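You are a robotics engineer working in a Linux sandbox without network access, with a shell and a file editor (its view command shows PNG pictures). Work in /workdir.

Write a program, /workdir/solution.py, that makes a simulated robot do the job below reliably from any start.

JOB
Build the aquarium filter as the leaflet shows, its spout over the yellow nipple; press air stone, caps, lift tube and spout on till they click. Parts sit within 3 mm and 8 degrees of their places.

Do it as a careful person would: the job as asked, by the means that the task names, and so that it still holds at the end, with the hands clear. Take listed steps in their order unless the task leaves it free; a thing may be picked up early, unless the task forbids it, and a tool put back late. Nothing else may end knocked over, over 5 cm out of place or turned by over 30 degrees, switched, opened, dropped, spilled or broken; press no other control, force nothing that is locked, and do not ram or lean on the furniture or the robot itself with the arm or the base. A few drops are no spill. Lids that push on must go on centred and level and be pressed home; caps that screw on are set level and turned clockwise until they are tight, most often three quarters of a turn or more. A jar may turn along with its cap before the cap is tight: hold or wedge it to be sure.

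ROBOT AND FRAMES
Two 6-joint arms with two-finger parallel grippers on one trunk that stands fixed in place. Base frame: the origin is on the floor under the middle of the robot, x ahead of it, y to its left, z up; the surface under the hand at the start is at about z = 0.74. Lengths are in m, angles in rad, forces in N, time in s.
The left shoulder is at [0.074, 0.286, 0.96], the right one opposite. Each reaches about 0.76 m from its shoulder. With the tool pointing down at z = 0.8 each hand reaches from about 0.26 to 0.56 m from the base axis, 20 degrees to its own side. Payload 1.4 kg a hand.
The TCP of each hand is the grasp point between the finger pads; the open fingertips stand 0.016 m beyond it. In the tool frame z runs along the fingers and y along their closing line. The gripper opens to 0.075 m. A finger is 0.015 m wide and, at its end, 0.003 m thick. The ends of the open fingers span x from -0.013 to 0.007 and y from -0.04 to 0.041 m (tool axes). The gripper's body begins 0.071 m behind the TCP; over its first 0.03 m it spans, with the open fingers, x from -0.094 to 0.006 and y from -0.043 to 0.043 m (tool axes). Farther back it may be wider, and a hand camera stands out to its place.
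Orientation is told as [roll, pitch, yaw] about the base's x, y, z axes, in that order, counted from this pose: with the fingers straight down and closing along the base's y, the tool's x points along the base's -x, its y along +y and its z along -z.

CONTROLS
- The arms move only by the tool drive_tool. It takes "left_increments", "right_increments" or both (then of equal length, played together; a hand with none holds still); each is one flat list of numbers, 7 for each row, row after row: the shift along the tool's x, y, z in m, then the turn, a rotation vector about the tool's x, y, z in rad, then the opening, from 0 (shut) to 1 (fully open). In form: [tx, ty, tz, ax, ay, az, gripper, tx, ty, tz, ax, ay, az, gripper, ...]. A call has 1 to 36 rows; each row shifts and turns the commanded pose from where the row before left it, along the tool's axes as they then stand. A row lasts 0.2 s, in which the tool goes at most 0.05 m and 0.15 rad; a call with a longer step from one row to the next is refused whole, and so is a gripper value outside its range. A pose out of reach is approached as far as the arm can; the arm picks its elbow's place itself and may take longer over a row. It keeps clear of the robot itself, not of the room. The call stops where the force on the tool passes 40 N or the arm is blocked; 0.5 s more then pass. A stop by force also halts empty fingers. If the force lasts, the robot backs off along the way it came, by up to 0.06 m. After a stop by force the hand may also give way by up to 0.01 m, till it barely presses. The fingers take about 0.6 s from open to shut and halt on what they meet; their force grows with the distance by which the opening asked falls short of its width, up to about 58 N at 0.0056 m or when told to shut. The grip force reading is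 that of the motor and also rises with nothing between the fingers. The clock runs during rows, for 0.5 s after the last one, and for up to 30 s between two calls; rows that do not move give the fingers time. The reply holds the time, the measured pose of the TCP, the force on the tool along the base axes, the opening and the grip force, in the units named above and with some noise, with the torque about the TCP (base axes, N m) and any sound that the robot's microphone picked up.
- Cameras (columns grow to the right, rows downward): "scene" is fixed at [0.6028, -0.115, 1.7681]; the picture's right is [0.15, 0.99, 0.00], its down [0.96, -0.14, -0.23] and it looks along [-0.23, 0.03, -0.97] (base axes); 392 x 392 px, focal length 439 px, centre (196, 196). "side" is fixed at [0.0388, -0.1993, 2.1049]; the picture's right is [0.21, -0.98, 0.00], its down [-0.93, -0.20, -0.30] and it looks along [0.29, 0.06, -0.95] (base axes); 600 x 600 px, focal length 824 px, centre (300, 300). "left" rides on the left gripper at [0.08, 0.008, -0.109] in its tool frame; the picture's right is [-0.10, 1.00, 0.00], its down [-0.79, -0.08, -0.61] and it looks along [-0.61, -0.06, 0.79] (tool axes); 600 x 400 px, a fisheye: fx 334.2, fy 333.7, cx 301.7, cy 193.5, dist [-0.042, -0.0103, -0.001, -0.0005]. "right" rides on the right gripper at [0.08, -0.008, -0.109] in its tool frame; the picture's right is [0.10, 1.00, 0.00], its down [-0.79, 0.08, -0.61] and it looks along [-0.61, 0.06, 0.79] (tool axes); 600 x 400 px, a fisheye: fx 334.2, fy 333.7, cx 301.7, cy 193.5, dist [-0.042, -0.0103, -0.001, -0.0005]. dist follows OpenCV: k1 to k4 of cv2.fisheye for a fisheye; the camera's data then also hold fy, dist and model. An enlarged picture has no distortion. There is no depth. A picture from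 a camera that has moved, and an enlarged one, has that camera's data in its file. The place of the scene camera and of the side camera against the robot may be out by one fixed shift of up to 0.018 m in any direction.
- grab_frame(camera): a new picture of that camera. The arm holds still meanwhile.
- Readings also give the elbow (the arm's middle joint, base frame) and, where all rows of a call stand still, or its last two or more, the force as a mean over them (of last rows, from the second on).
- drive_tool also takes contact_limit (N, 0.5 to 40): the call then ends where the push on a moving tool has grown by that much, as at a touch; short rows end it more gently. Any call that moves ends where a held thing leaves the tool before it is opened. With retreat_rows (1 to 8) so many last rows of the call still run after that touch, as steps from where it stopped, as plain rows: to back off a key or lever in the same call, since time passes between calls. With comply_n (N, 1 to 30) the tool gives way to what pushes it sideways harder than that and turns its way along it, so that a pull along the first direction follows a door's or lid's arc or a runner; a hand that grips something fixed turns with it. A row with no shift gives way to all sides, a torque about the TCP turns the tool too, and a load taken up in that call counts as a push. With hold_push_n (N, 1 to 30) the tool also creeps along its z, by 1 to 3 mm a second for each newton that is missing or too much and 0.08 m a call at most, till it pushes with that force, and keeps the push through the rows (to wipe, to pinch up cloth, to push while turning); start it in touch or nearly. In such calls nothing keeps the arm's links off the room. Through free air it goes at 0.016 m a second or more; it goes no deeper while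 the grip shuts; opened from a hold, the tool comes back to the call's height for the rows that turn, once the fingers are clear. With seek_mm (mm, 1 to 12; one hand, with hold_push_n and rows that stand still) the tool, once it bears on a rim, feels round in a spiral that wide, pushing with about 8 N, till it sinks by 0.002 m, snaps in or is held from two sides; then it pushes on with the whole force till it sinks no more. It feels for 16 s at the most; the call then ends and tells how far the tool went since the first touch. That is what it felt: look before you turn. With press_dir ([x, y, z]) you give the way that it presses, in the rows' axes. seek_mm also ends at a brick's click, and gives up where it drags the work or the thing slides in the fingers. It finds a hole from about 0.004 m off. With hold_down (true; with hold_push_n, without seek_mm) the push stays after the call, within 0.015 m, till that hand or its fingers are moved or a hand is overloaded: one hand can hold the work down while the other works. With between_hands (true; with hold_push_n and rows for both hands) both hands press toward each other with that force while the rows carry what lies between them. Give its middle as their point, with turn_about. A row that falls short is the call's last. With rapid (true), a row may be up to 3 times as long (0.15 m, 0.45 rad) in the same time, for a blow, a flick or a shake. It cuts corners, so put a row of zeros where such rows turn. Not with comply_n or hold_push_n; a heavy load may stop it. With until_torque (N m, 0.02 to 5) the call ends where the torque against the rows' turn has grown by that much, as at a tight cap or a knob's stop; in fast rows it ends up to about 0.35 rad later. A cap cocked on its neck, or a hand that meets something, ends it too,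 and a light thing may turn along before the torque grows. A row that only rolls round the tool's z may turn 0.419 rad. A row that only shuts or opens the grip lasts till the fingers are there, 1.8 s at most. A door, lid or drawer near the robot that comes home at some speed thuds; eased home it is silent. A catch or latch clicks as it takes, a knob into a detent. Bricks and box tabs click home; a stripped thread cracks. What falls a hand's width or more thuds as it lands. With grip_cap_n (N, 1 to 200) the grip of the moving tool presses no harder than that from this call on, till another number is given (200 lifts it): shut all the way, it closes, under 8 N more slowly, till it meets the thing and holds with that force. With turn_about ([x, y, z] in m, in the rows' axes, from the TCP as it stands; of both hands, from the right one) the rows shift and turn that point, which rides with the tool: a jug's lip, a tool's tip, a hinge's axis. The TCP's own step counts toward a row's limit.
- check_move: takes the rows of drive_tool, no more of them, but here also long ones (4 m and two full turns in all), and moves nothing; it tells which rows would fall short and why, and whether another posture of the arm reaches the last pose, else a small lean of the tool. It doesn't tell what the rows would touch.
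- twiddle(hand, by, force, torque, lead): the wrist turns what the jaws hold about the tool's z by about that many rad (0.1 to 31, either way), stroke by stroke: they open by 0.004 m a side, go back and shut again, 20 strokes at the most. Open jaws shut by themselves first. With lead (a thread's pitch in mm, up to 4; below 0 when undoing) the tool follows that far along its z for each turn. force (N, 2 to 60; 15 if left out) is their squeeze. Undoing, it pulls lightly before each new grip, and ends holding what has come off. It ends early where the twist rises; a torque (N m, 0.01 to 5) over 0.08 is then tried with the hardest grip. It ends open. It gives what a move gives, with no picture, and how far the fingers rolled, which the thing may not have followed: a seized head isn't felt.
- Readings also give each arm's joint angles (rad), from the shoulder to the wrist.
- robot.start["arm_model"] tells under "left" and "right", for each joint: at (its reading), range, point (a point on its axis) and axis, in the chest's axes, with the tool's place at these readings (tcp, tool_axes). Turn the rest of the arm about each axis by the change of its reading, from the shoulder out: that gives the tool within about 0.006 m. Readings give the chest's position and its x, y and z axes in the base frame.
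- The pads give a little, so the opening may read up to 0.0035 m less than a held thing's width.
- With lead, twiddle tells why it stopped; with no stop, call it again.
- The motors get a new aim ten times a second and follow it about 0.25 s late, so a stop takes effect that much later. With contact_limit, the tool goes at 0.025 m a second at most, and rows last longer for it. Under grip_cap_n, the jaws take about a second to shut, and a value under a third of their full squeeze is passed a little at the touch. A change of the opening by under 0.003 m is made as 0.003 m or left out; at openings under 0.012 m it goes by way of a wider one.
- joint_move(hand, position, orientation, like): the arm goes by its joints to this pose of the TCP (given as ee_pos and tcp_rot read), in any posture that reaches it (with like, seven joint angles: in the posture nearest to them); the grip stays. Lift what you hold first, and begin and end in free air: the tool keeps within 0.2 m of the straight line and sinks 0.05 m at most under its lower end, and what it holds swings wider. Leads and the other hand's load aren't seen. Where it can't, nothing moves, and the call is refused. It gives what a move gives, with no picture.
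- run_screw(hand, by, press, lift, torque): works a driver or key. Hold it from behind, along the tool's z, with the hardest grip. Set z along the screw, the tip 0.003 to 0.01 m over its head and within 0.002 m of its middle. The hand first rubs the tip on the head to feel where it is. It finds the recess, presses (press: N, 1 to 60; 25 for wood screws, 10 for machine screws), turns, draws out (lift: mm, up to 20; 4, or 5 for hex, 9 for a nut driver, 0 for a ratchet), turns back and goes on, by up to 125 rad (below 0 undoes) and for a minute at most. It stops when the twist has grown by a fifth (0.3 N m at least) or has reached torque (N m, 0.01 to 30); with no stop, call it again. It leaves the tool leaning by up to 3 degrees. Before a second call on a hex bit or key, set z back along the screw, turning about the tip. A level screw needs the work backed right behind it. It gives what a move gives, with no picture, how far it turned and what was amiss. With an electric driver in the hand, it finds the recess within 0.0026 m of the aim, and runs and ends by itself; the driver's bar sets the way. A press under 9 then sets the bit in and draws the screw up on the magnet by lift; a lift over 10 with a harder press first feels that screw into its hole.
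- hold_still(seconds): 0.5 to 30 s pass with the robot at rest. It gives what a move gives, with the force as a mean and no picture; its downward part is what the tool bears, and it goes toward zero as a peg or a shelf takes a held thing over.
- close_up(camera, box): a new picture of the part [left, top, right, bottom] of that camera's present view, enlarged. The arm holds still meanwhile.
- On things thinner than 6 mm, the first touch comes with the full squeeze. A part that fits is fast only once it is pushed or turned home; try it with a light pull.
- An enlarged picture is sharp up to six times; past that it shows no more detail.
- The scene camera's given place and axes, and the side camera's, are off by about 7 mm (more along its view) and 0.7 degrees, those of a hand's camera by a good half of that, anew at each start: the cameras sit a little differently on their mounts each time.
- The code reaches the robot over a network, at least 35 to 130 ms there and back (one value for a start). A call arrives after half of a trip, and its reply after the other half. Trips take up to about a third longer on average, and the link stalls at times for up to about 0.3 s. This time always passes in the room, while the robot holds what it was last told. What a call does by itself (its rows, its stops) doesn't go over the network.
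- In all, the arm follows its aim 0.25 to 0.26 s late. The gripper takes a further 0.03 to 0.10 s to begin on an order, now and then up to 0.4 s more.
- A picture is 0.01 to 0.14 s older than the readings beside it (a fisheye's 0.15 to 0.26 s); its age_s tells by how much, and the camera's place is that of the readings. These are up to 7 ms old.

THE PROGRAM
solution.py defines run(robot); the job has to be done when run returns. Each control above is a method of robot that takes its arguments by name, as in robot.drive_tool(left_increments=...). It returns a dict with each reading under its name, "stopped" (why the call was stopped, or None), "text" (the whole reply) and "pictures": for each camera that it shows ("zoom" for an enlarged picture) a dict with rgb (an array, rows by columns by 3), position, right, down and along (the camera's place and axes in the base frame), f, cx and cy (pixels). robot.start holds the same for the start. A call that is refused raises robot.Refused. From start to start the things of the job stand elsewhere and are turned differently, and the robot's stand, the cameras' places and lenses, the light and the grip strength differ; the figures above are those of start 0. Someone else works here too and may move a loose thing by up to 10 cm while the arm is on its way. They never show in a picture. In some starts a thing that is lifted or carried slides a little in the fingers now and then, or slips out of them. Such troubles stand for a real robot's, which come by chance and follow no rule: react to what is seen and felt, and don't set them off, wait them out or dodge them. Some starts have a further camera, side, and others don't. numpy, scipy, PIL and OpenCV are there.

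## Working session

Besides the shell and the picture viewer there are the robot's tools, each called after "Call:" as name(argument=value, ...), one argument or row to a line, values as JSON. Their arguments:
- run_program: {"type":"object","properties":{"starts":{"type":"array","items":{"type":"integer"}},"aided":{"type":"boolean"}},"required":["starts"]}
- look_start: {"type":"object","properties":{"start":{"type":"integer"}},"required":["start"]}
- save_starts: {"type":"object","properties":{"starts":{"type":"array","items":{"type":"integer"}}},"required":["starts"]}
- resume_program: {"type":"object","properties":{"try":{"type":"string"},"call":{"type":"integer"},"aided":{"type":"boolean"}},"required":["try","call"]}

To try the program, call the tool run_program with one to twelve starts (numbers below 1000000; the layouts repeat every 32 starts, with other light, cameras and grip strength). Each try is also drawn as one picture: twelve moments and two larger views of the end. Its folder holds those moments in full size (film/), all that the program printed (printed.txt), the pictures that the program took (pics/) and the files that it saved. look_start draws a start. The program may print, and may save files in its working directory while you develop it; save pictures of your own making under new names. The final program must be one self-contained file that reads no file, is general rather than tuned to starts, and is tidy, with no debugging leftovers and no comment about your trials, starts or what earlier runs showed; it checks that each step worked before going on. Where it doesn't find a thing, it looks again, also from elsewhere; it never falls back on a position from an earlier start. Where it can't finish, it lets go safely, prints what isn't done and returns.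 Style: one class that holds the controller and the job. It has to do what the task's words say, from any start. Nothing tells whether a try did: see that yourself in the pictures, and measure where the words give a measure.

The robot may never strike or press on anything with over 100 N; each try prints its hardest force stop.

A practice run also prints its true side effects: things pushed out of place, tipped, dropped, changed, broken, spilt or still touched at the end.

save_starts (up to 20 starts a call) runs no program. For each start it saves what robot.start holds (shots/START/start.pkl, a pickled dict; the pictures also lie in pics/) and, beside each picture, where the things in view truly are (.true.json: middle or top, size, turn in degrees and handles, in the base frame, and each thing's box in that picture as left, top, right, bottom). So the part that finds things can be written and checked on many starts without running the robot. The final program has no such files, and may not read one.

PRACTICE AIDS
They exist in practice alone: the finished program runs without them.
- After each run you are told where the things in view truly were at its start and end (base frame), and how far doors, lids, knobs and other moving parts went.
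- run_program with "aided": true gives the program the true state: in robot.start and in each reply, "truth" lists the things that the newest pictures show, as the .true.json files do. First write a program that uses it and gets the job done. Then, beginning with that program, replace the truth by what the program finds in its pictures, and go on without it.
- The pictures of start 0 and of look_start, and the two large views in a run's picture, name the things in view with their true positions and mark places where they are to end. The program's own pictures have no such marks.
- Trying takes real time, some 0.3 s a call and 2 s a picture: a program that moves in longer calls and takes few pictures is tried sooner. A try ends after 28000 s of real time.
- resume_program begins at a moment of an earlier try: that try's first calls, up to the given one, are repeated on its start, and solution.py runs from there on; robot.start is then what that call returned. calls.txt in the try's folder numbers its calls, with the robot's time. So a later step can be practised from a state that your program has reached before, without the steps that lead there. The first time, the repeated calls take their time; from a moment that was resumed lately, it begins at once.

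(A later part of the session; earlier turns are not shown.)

View /workdir/runs/033_start138/film.png

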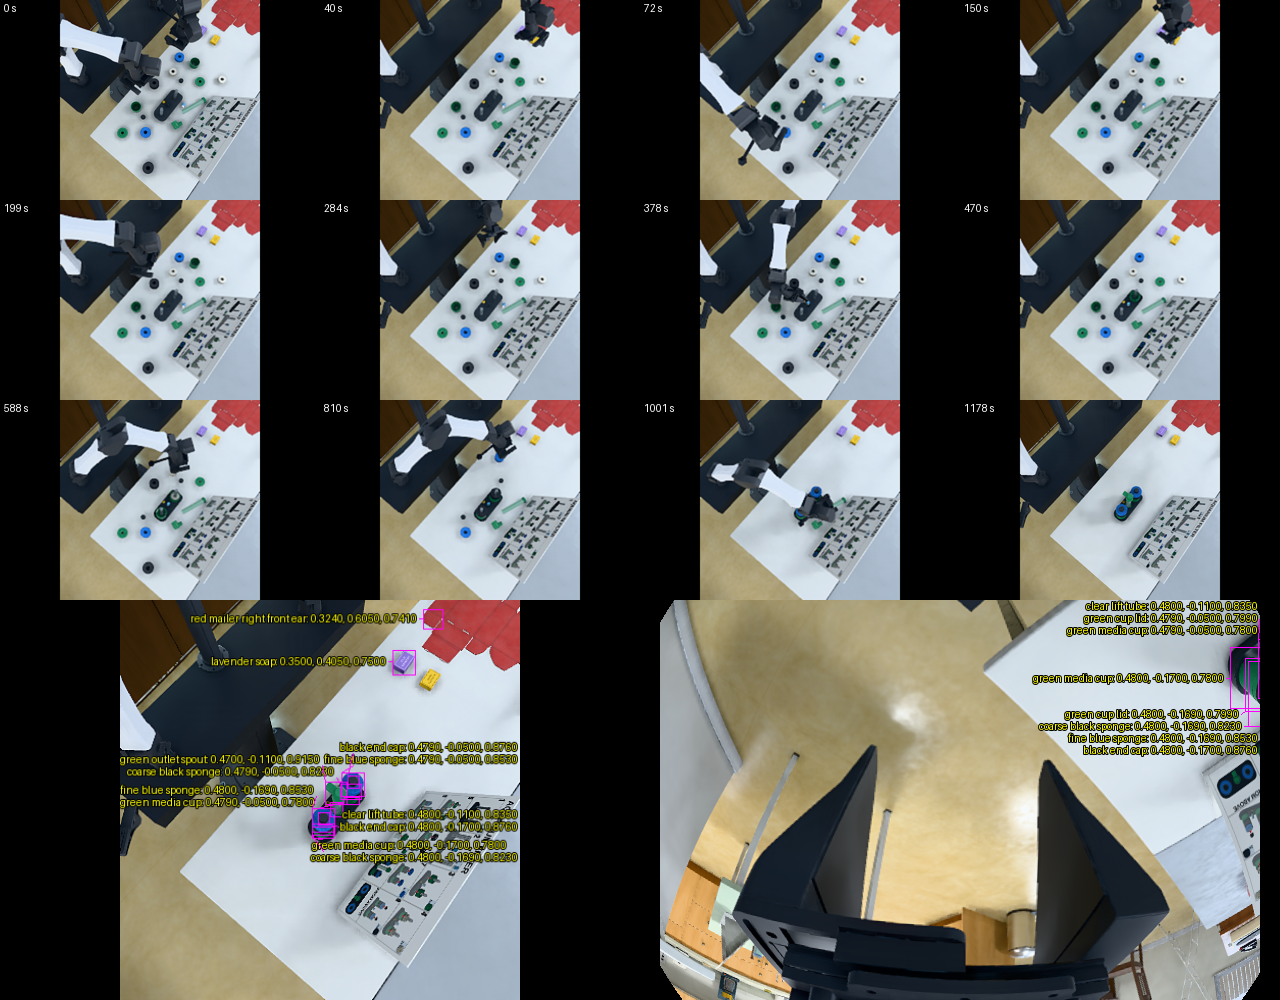

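View /workdir/runs/033_start139/film.png

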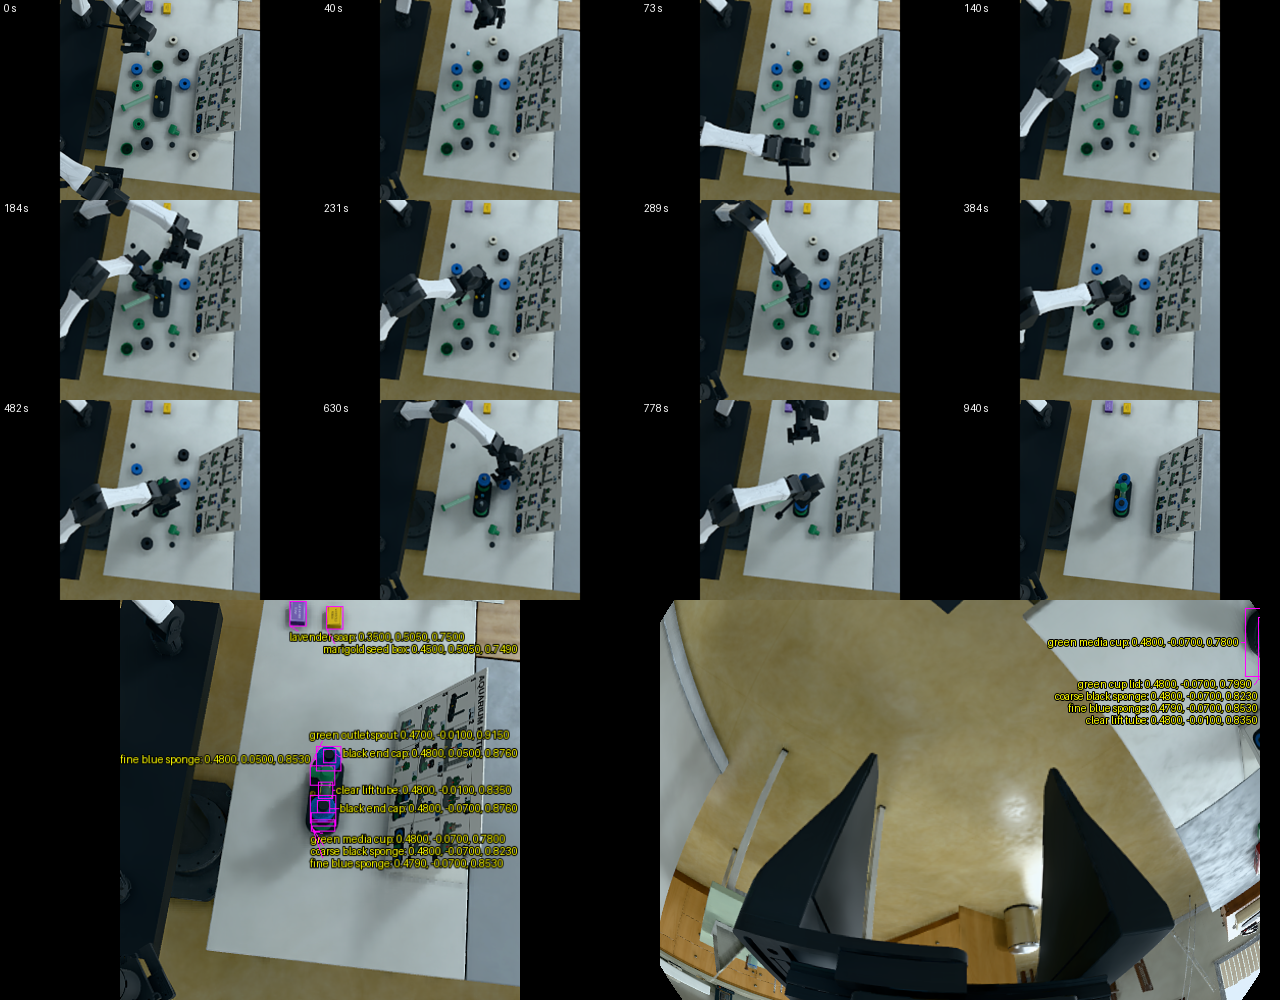

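View /workdir/runs/033_start140/film.png

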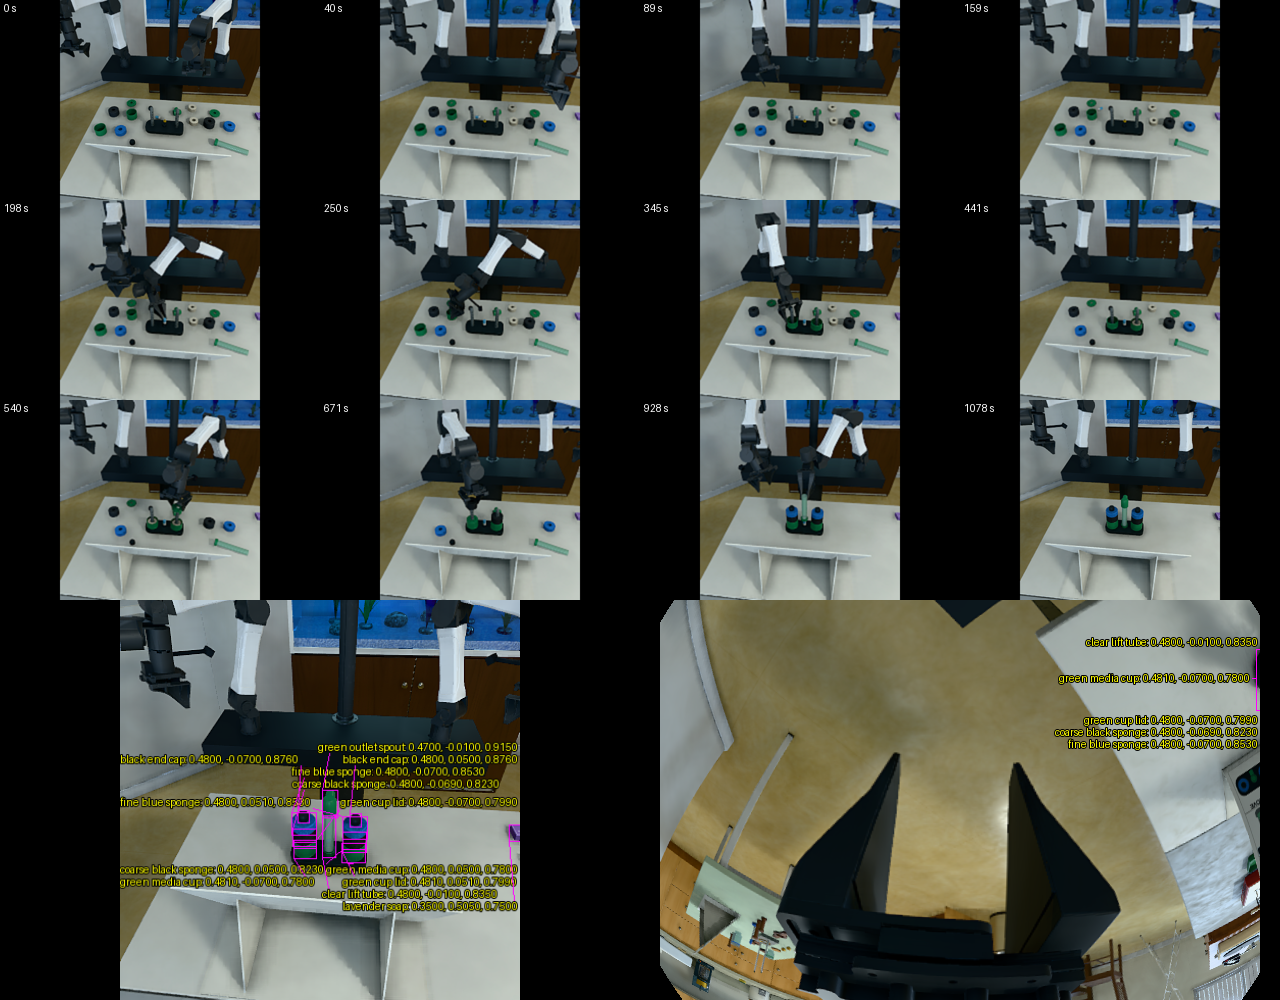

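View /workdir/runs/033_start143/film.png

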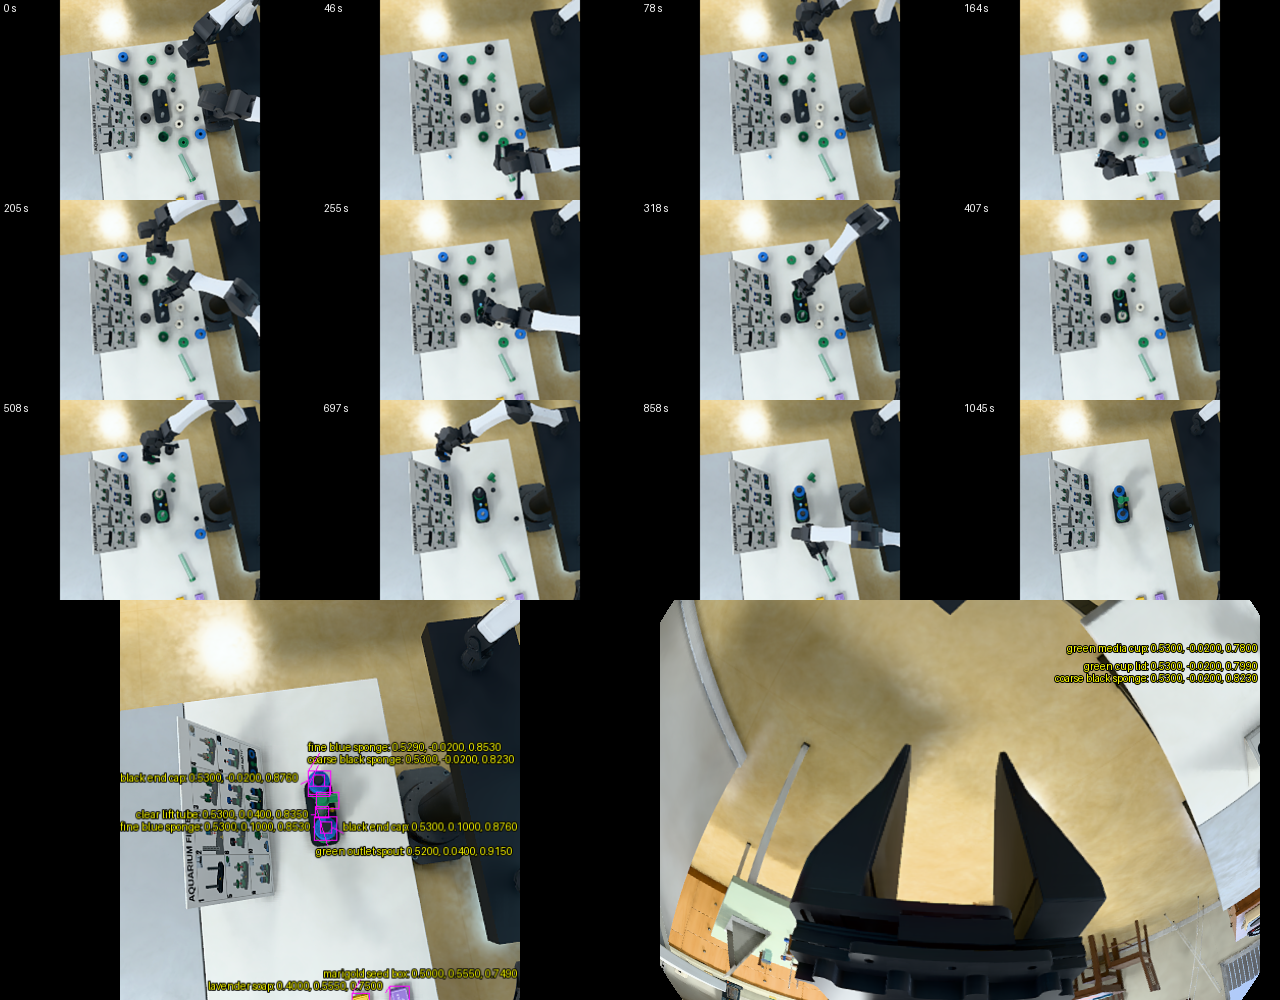

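View /workdir/runs/033_start144/film.png

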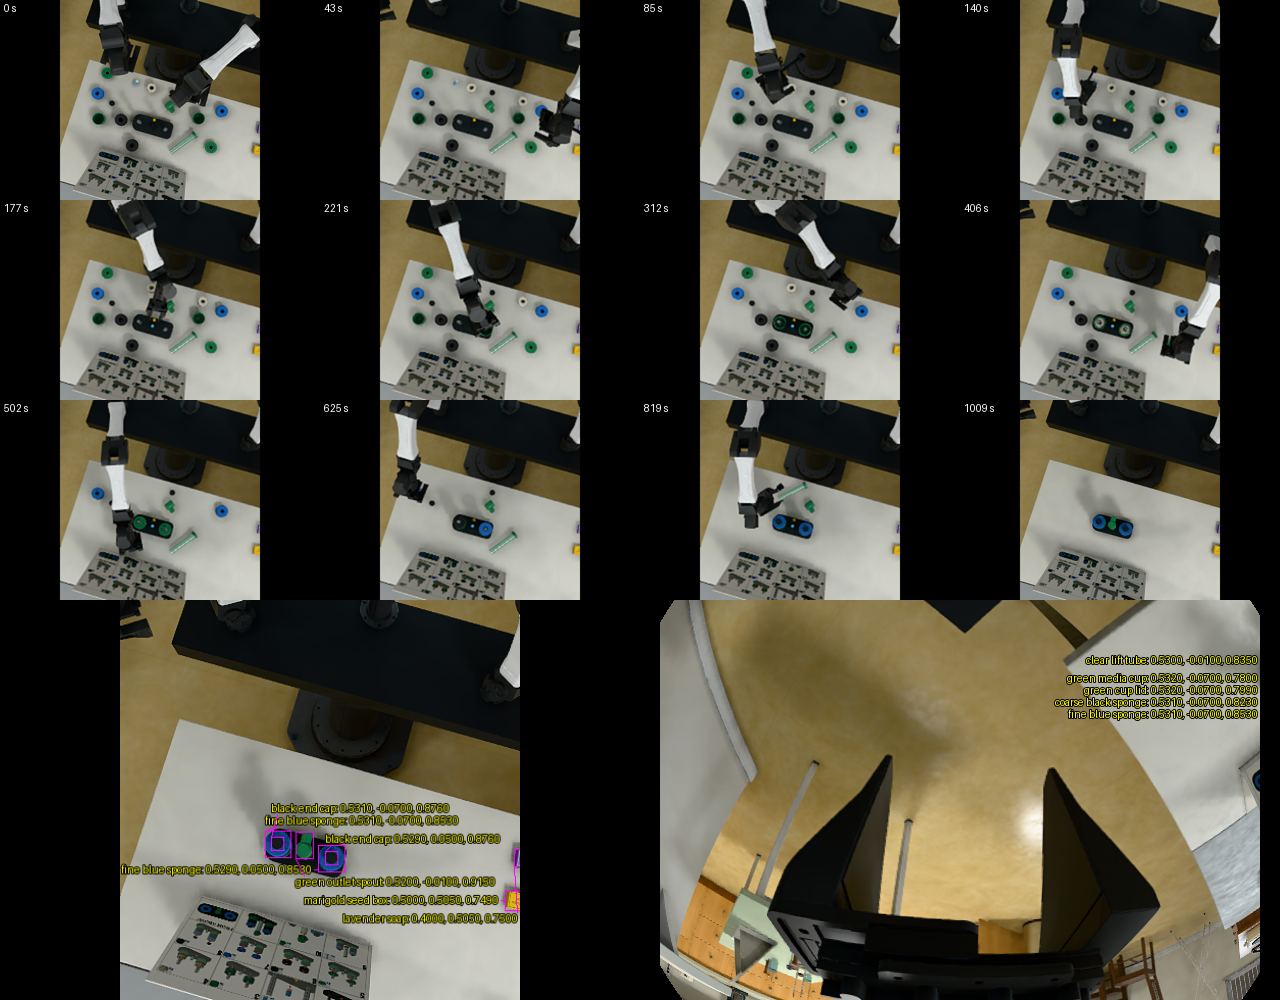

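View /workdir/runs/033_start145/film.png

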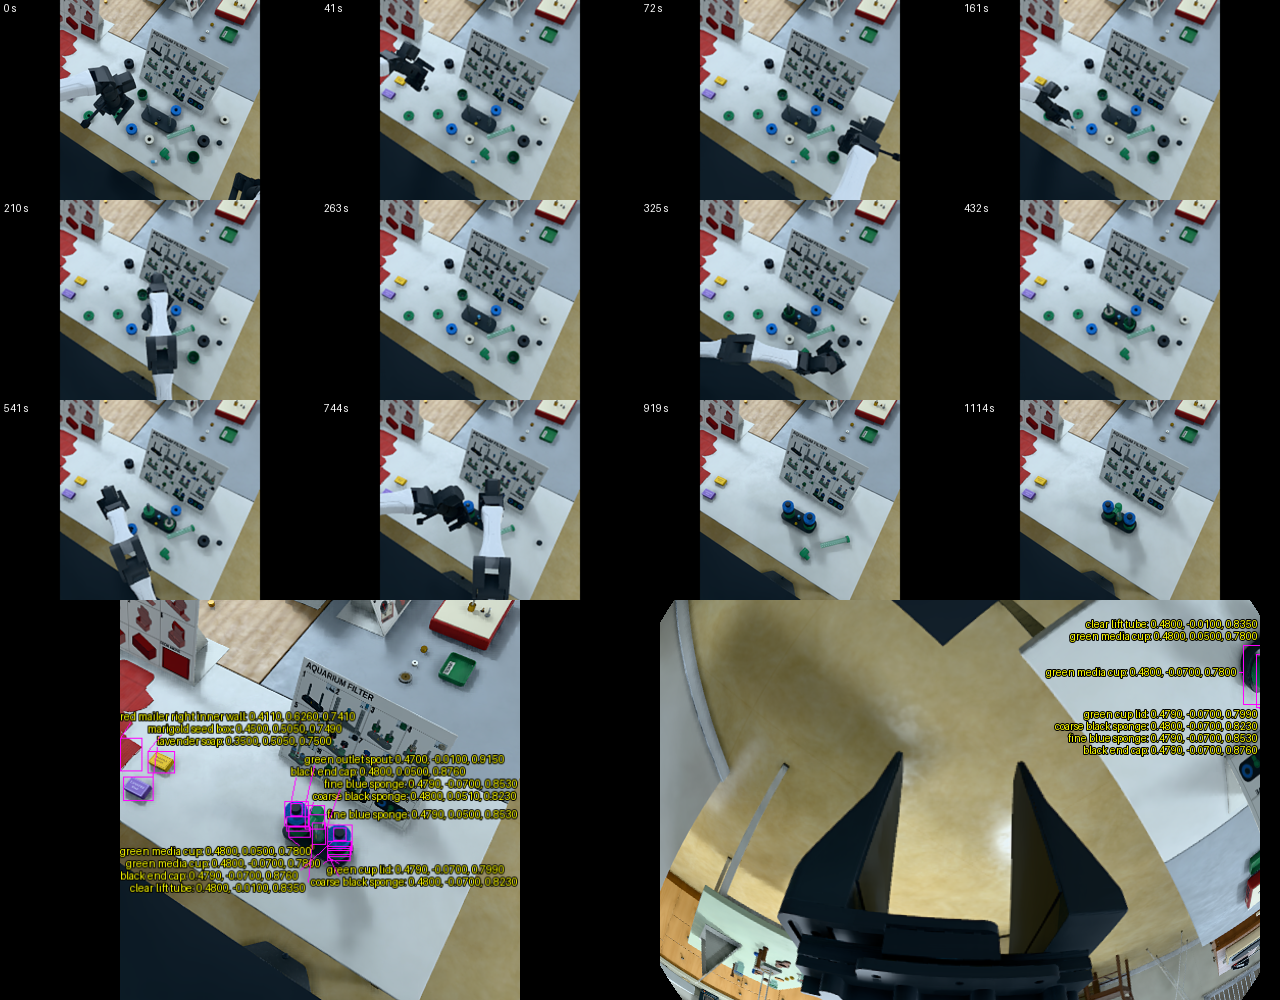

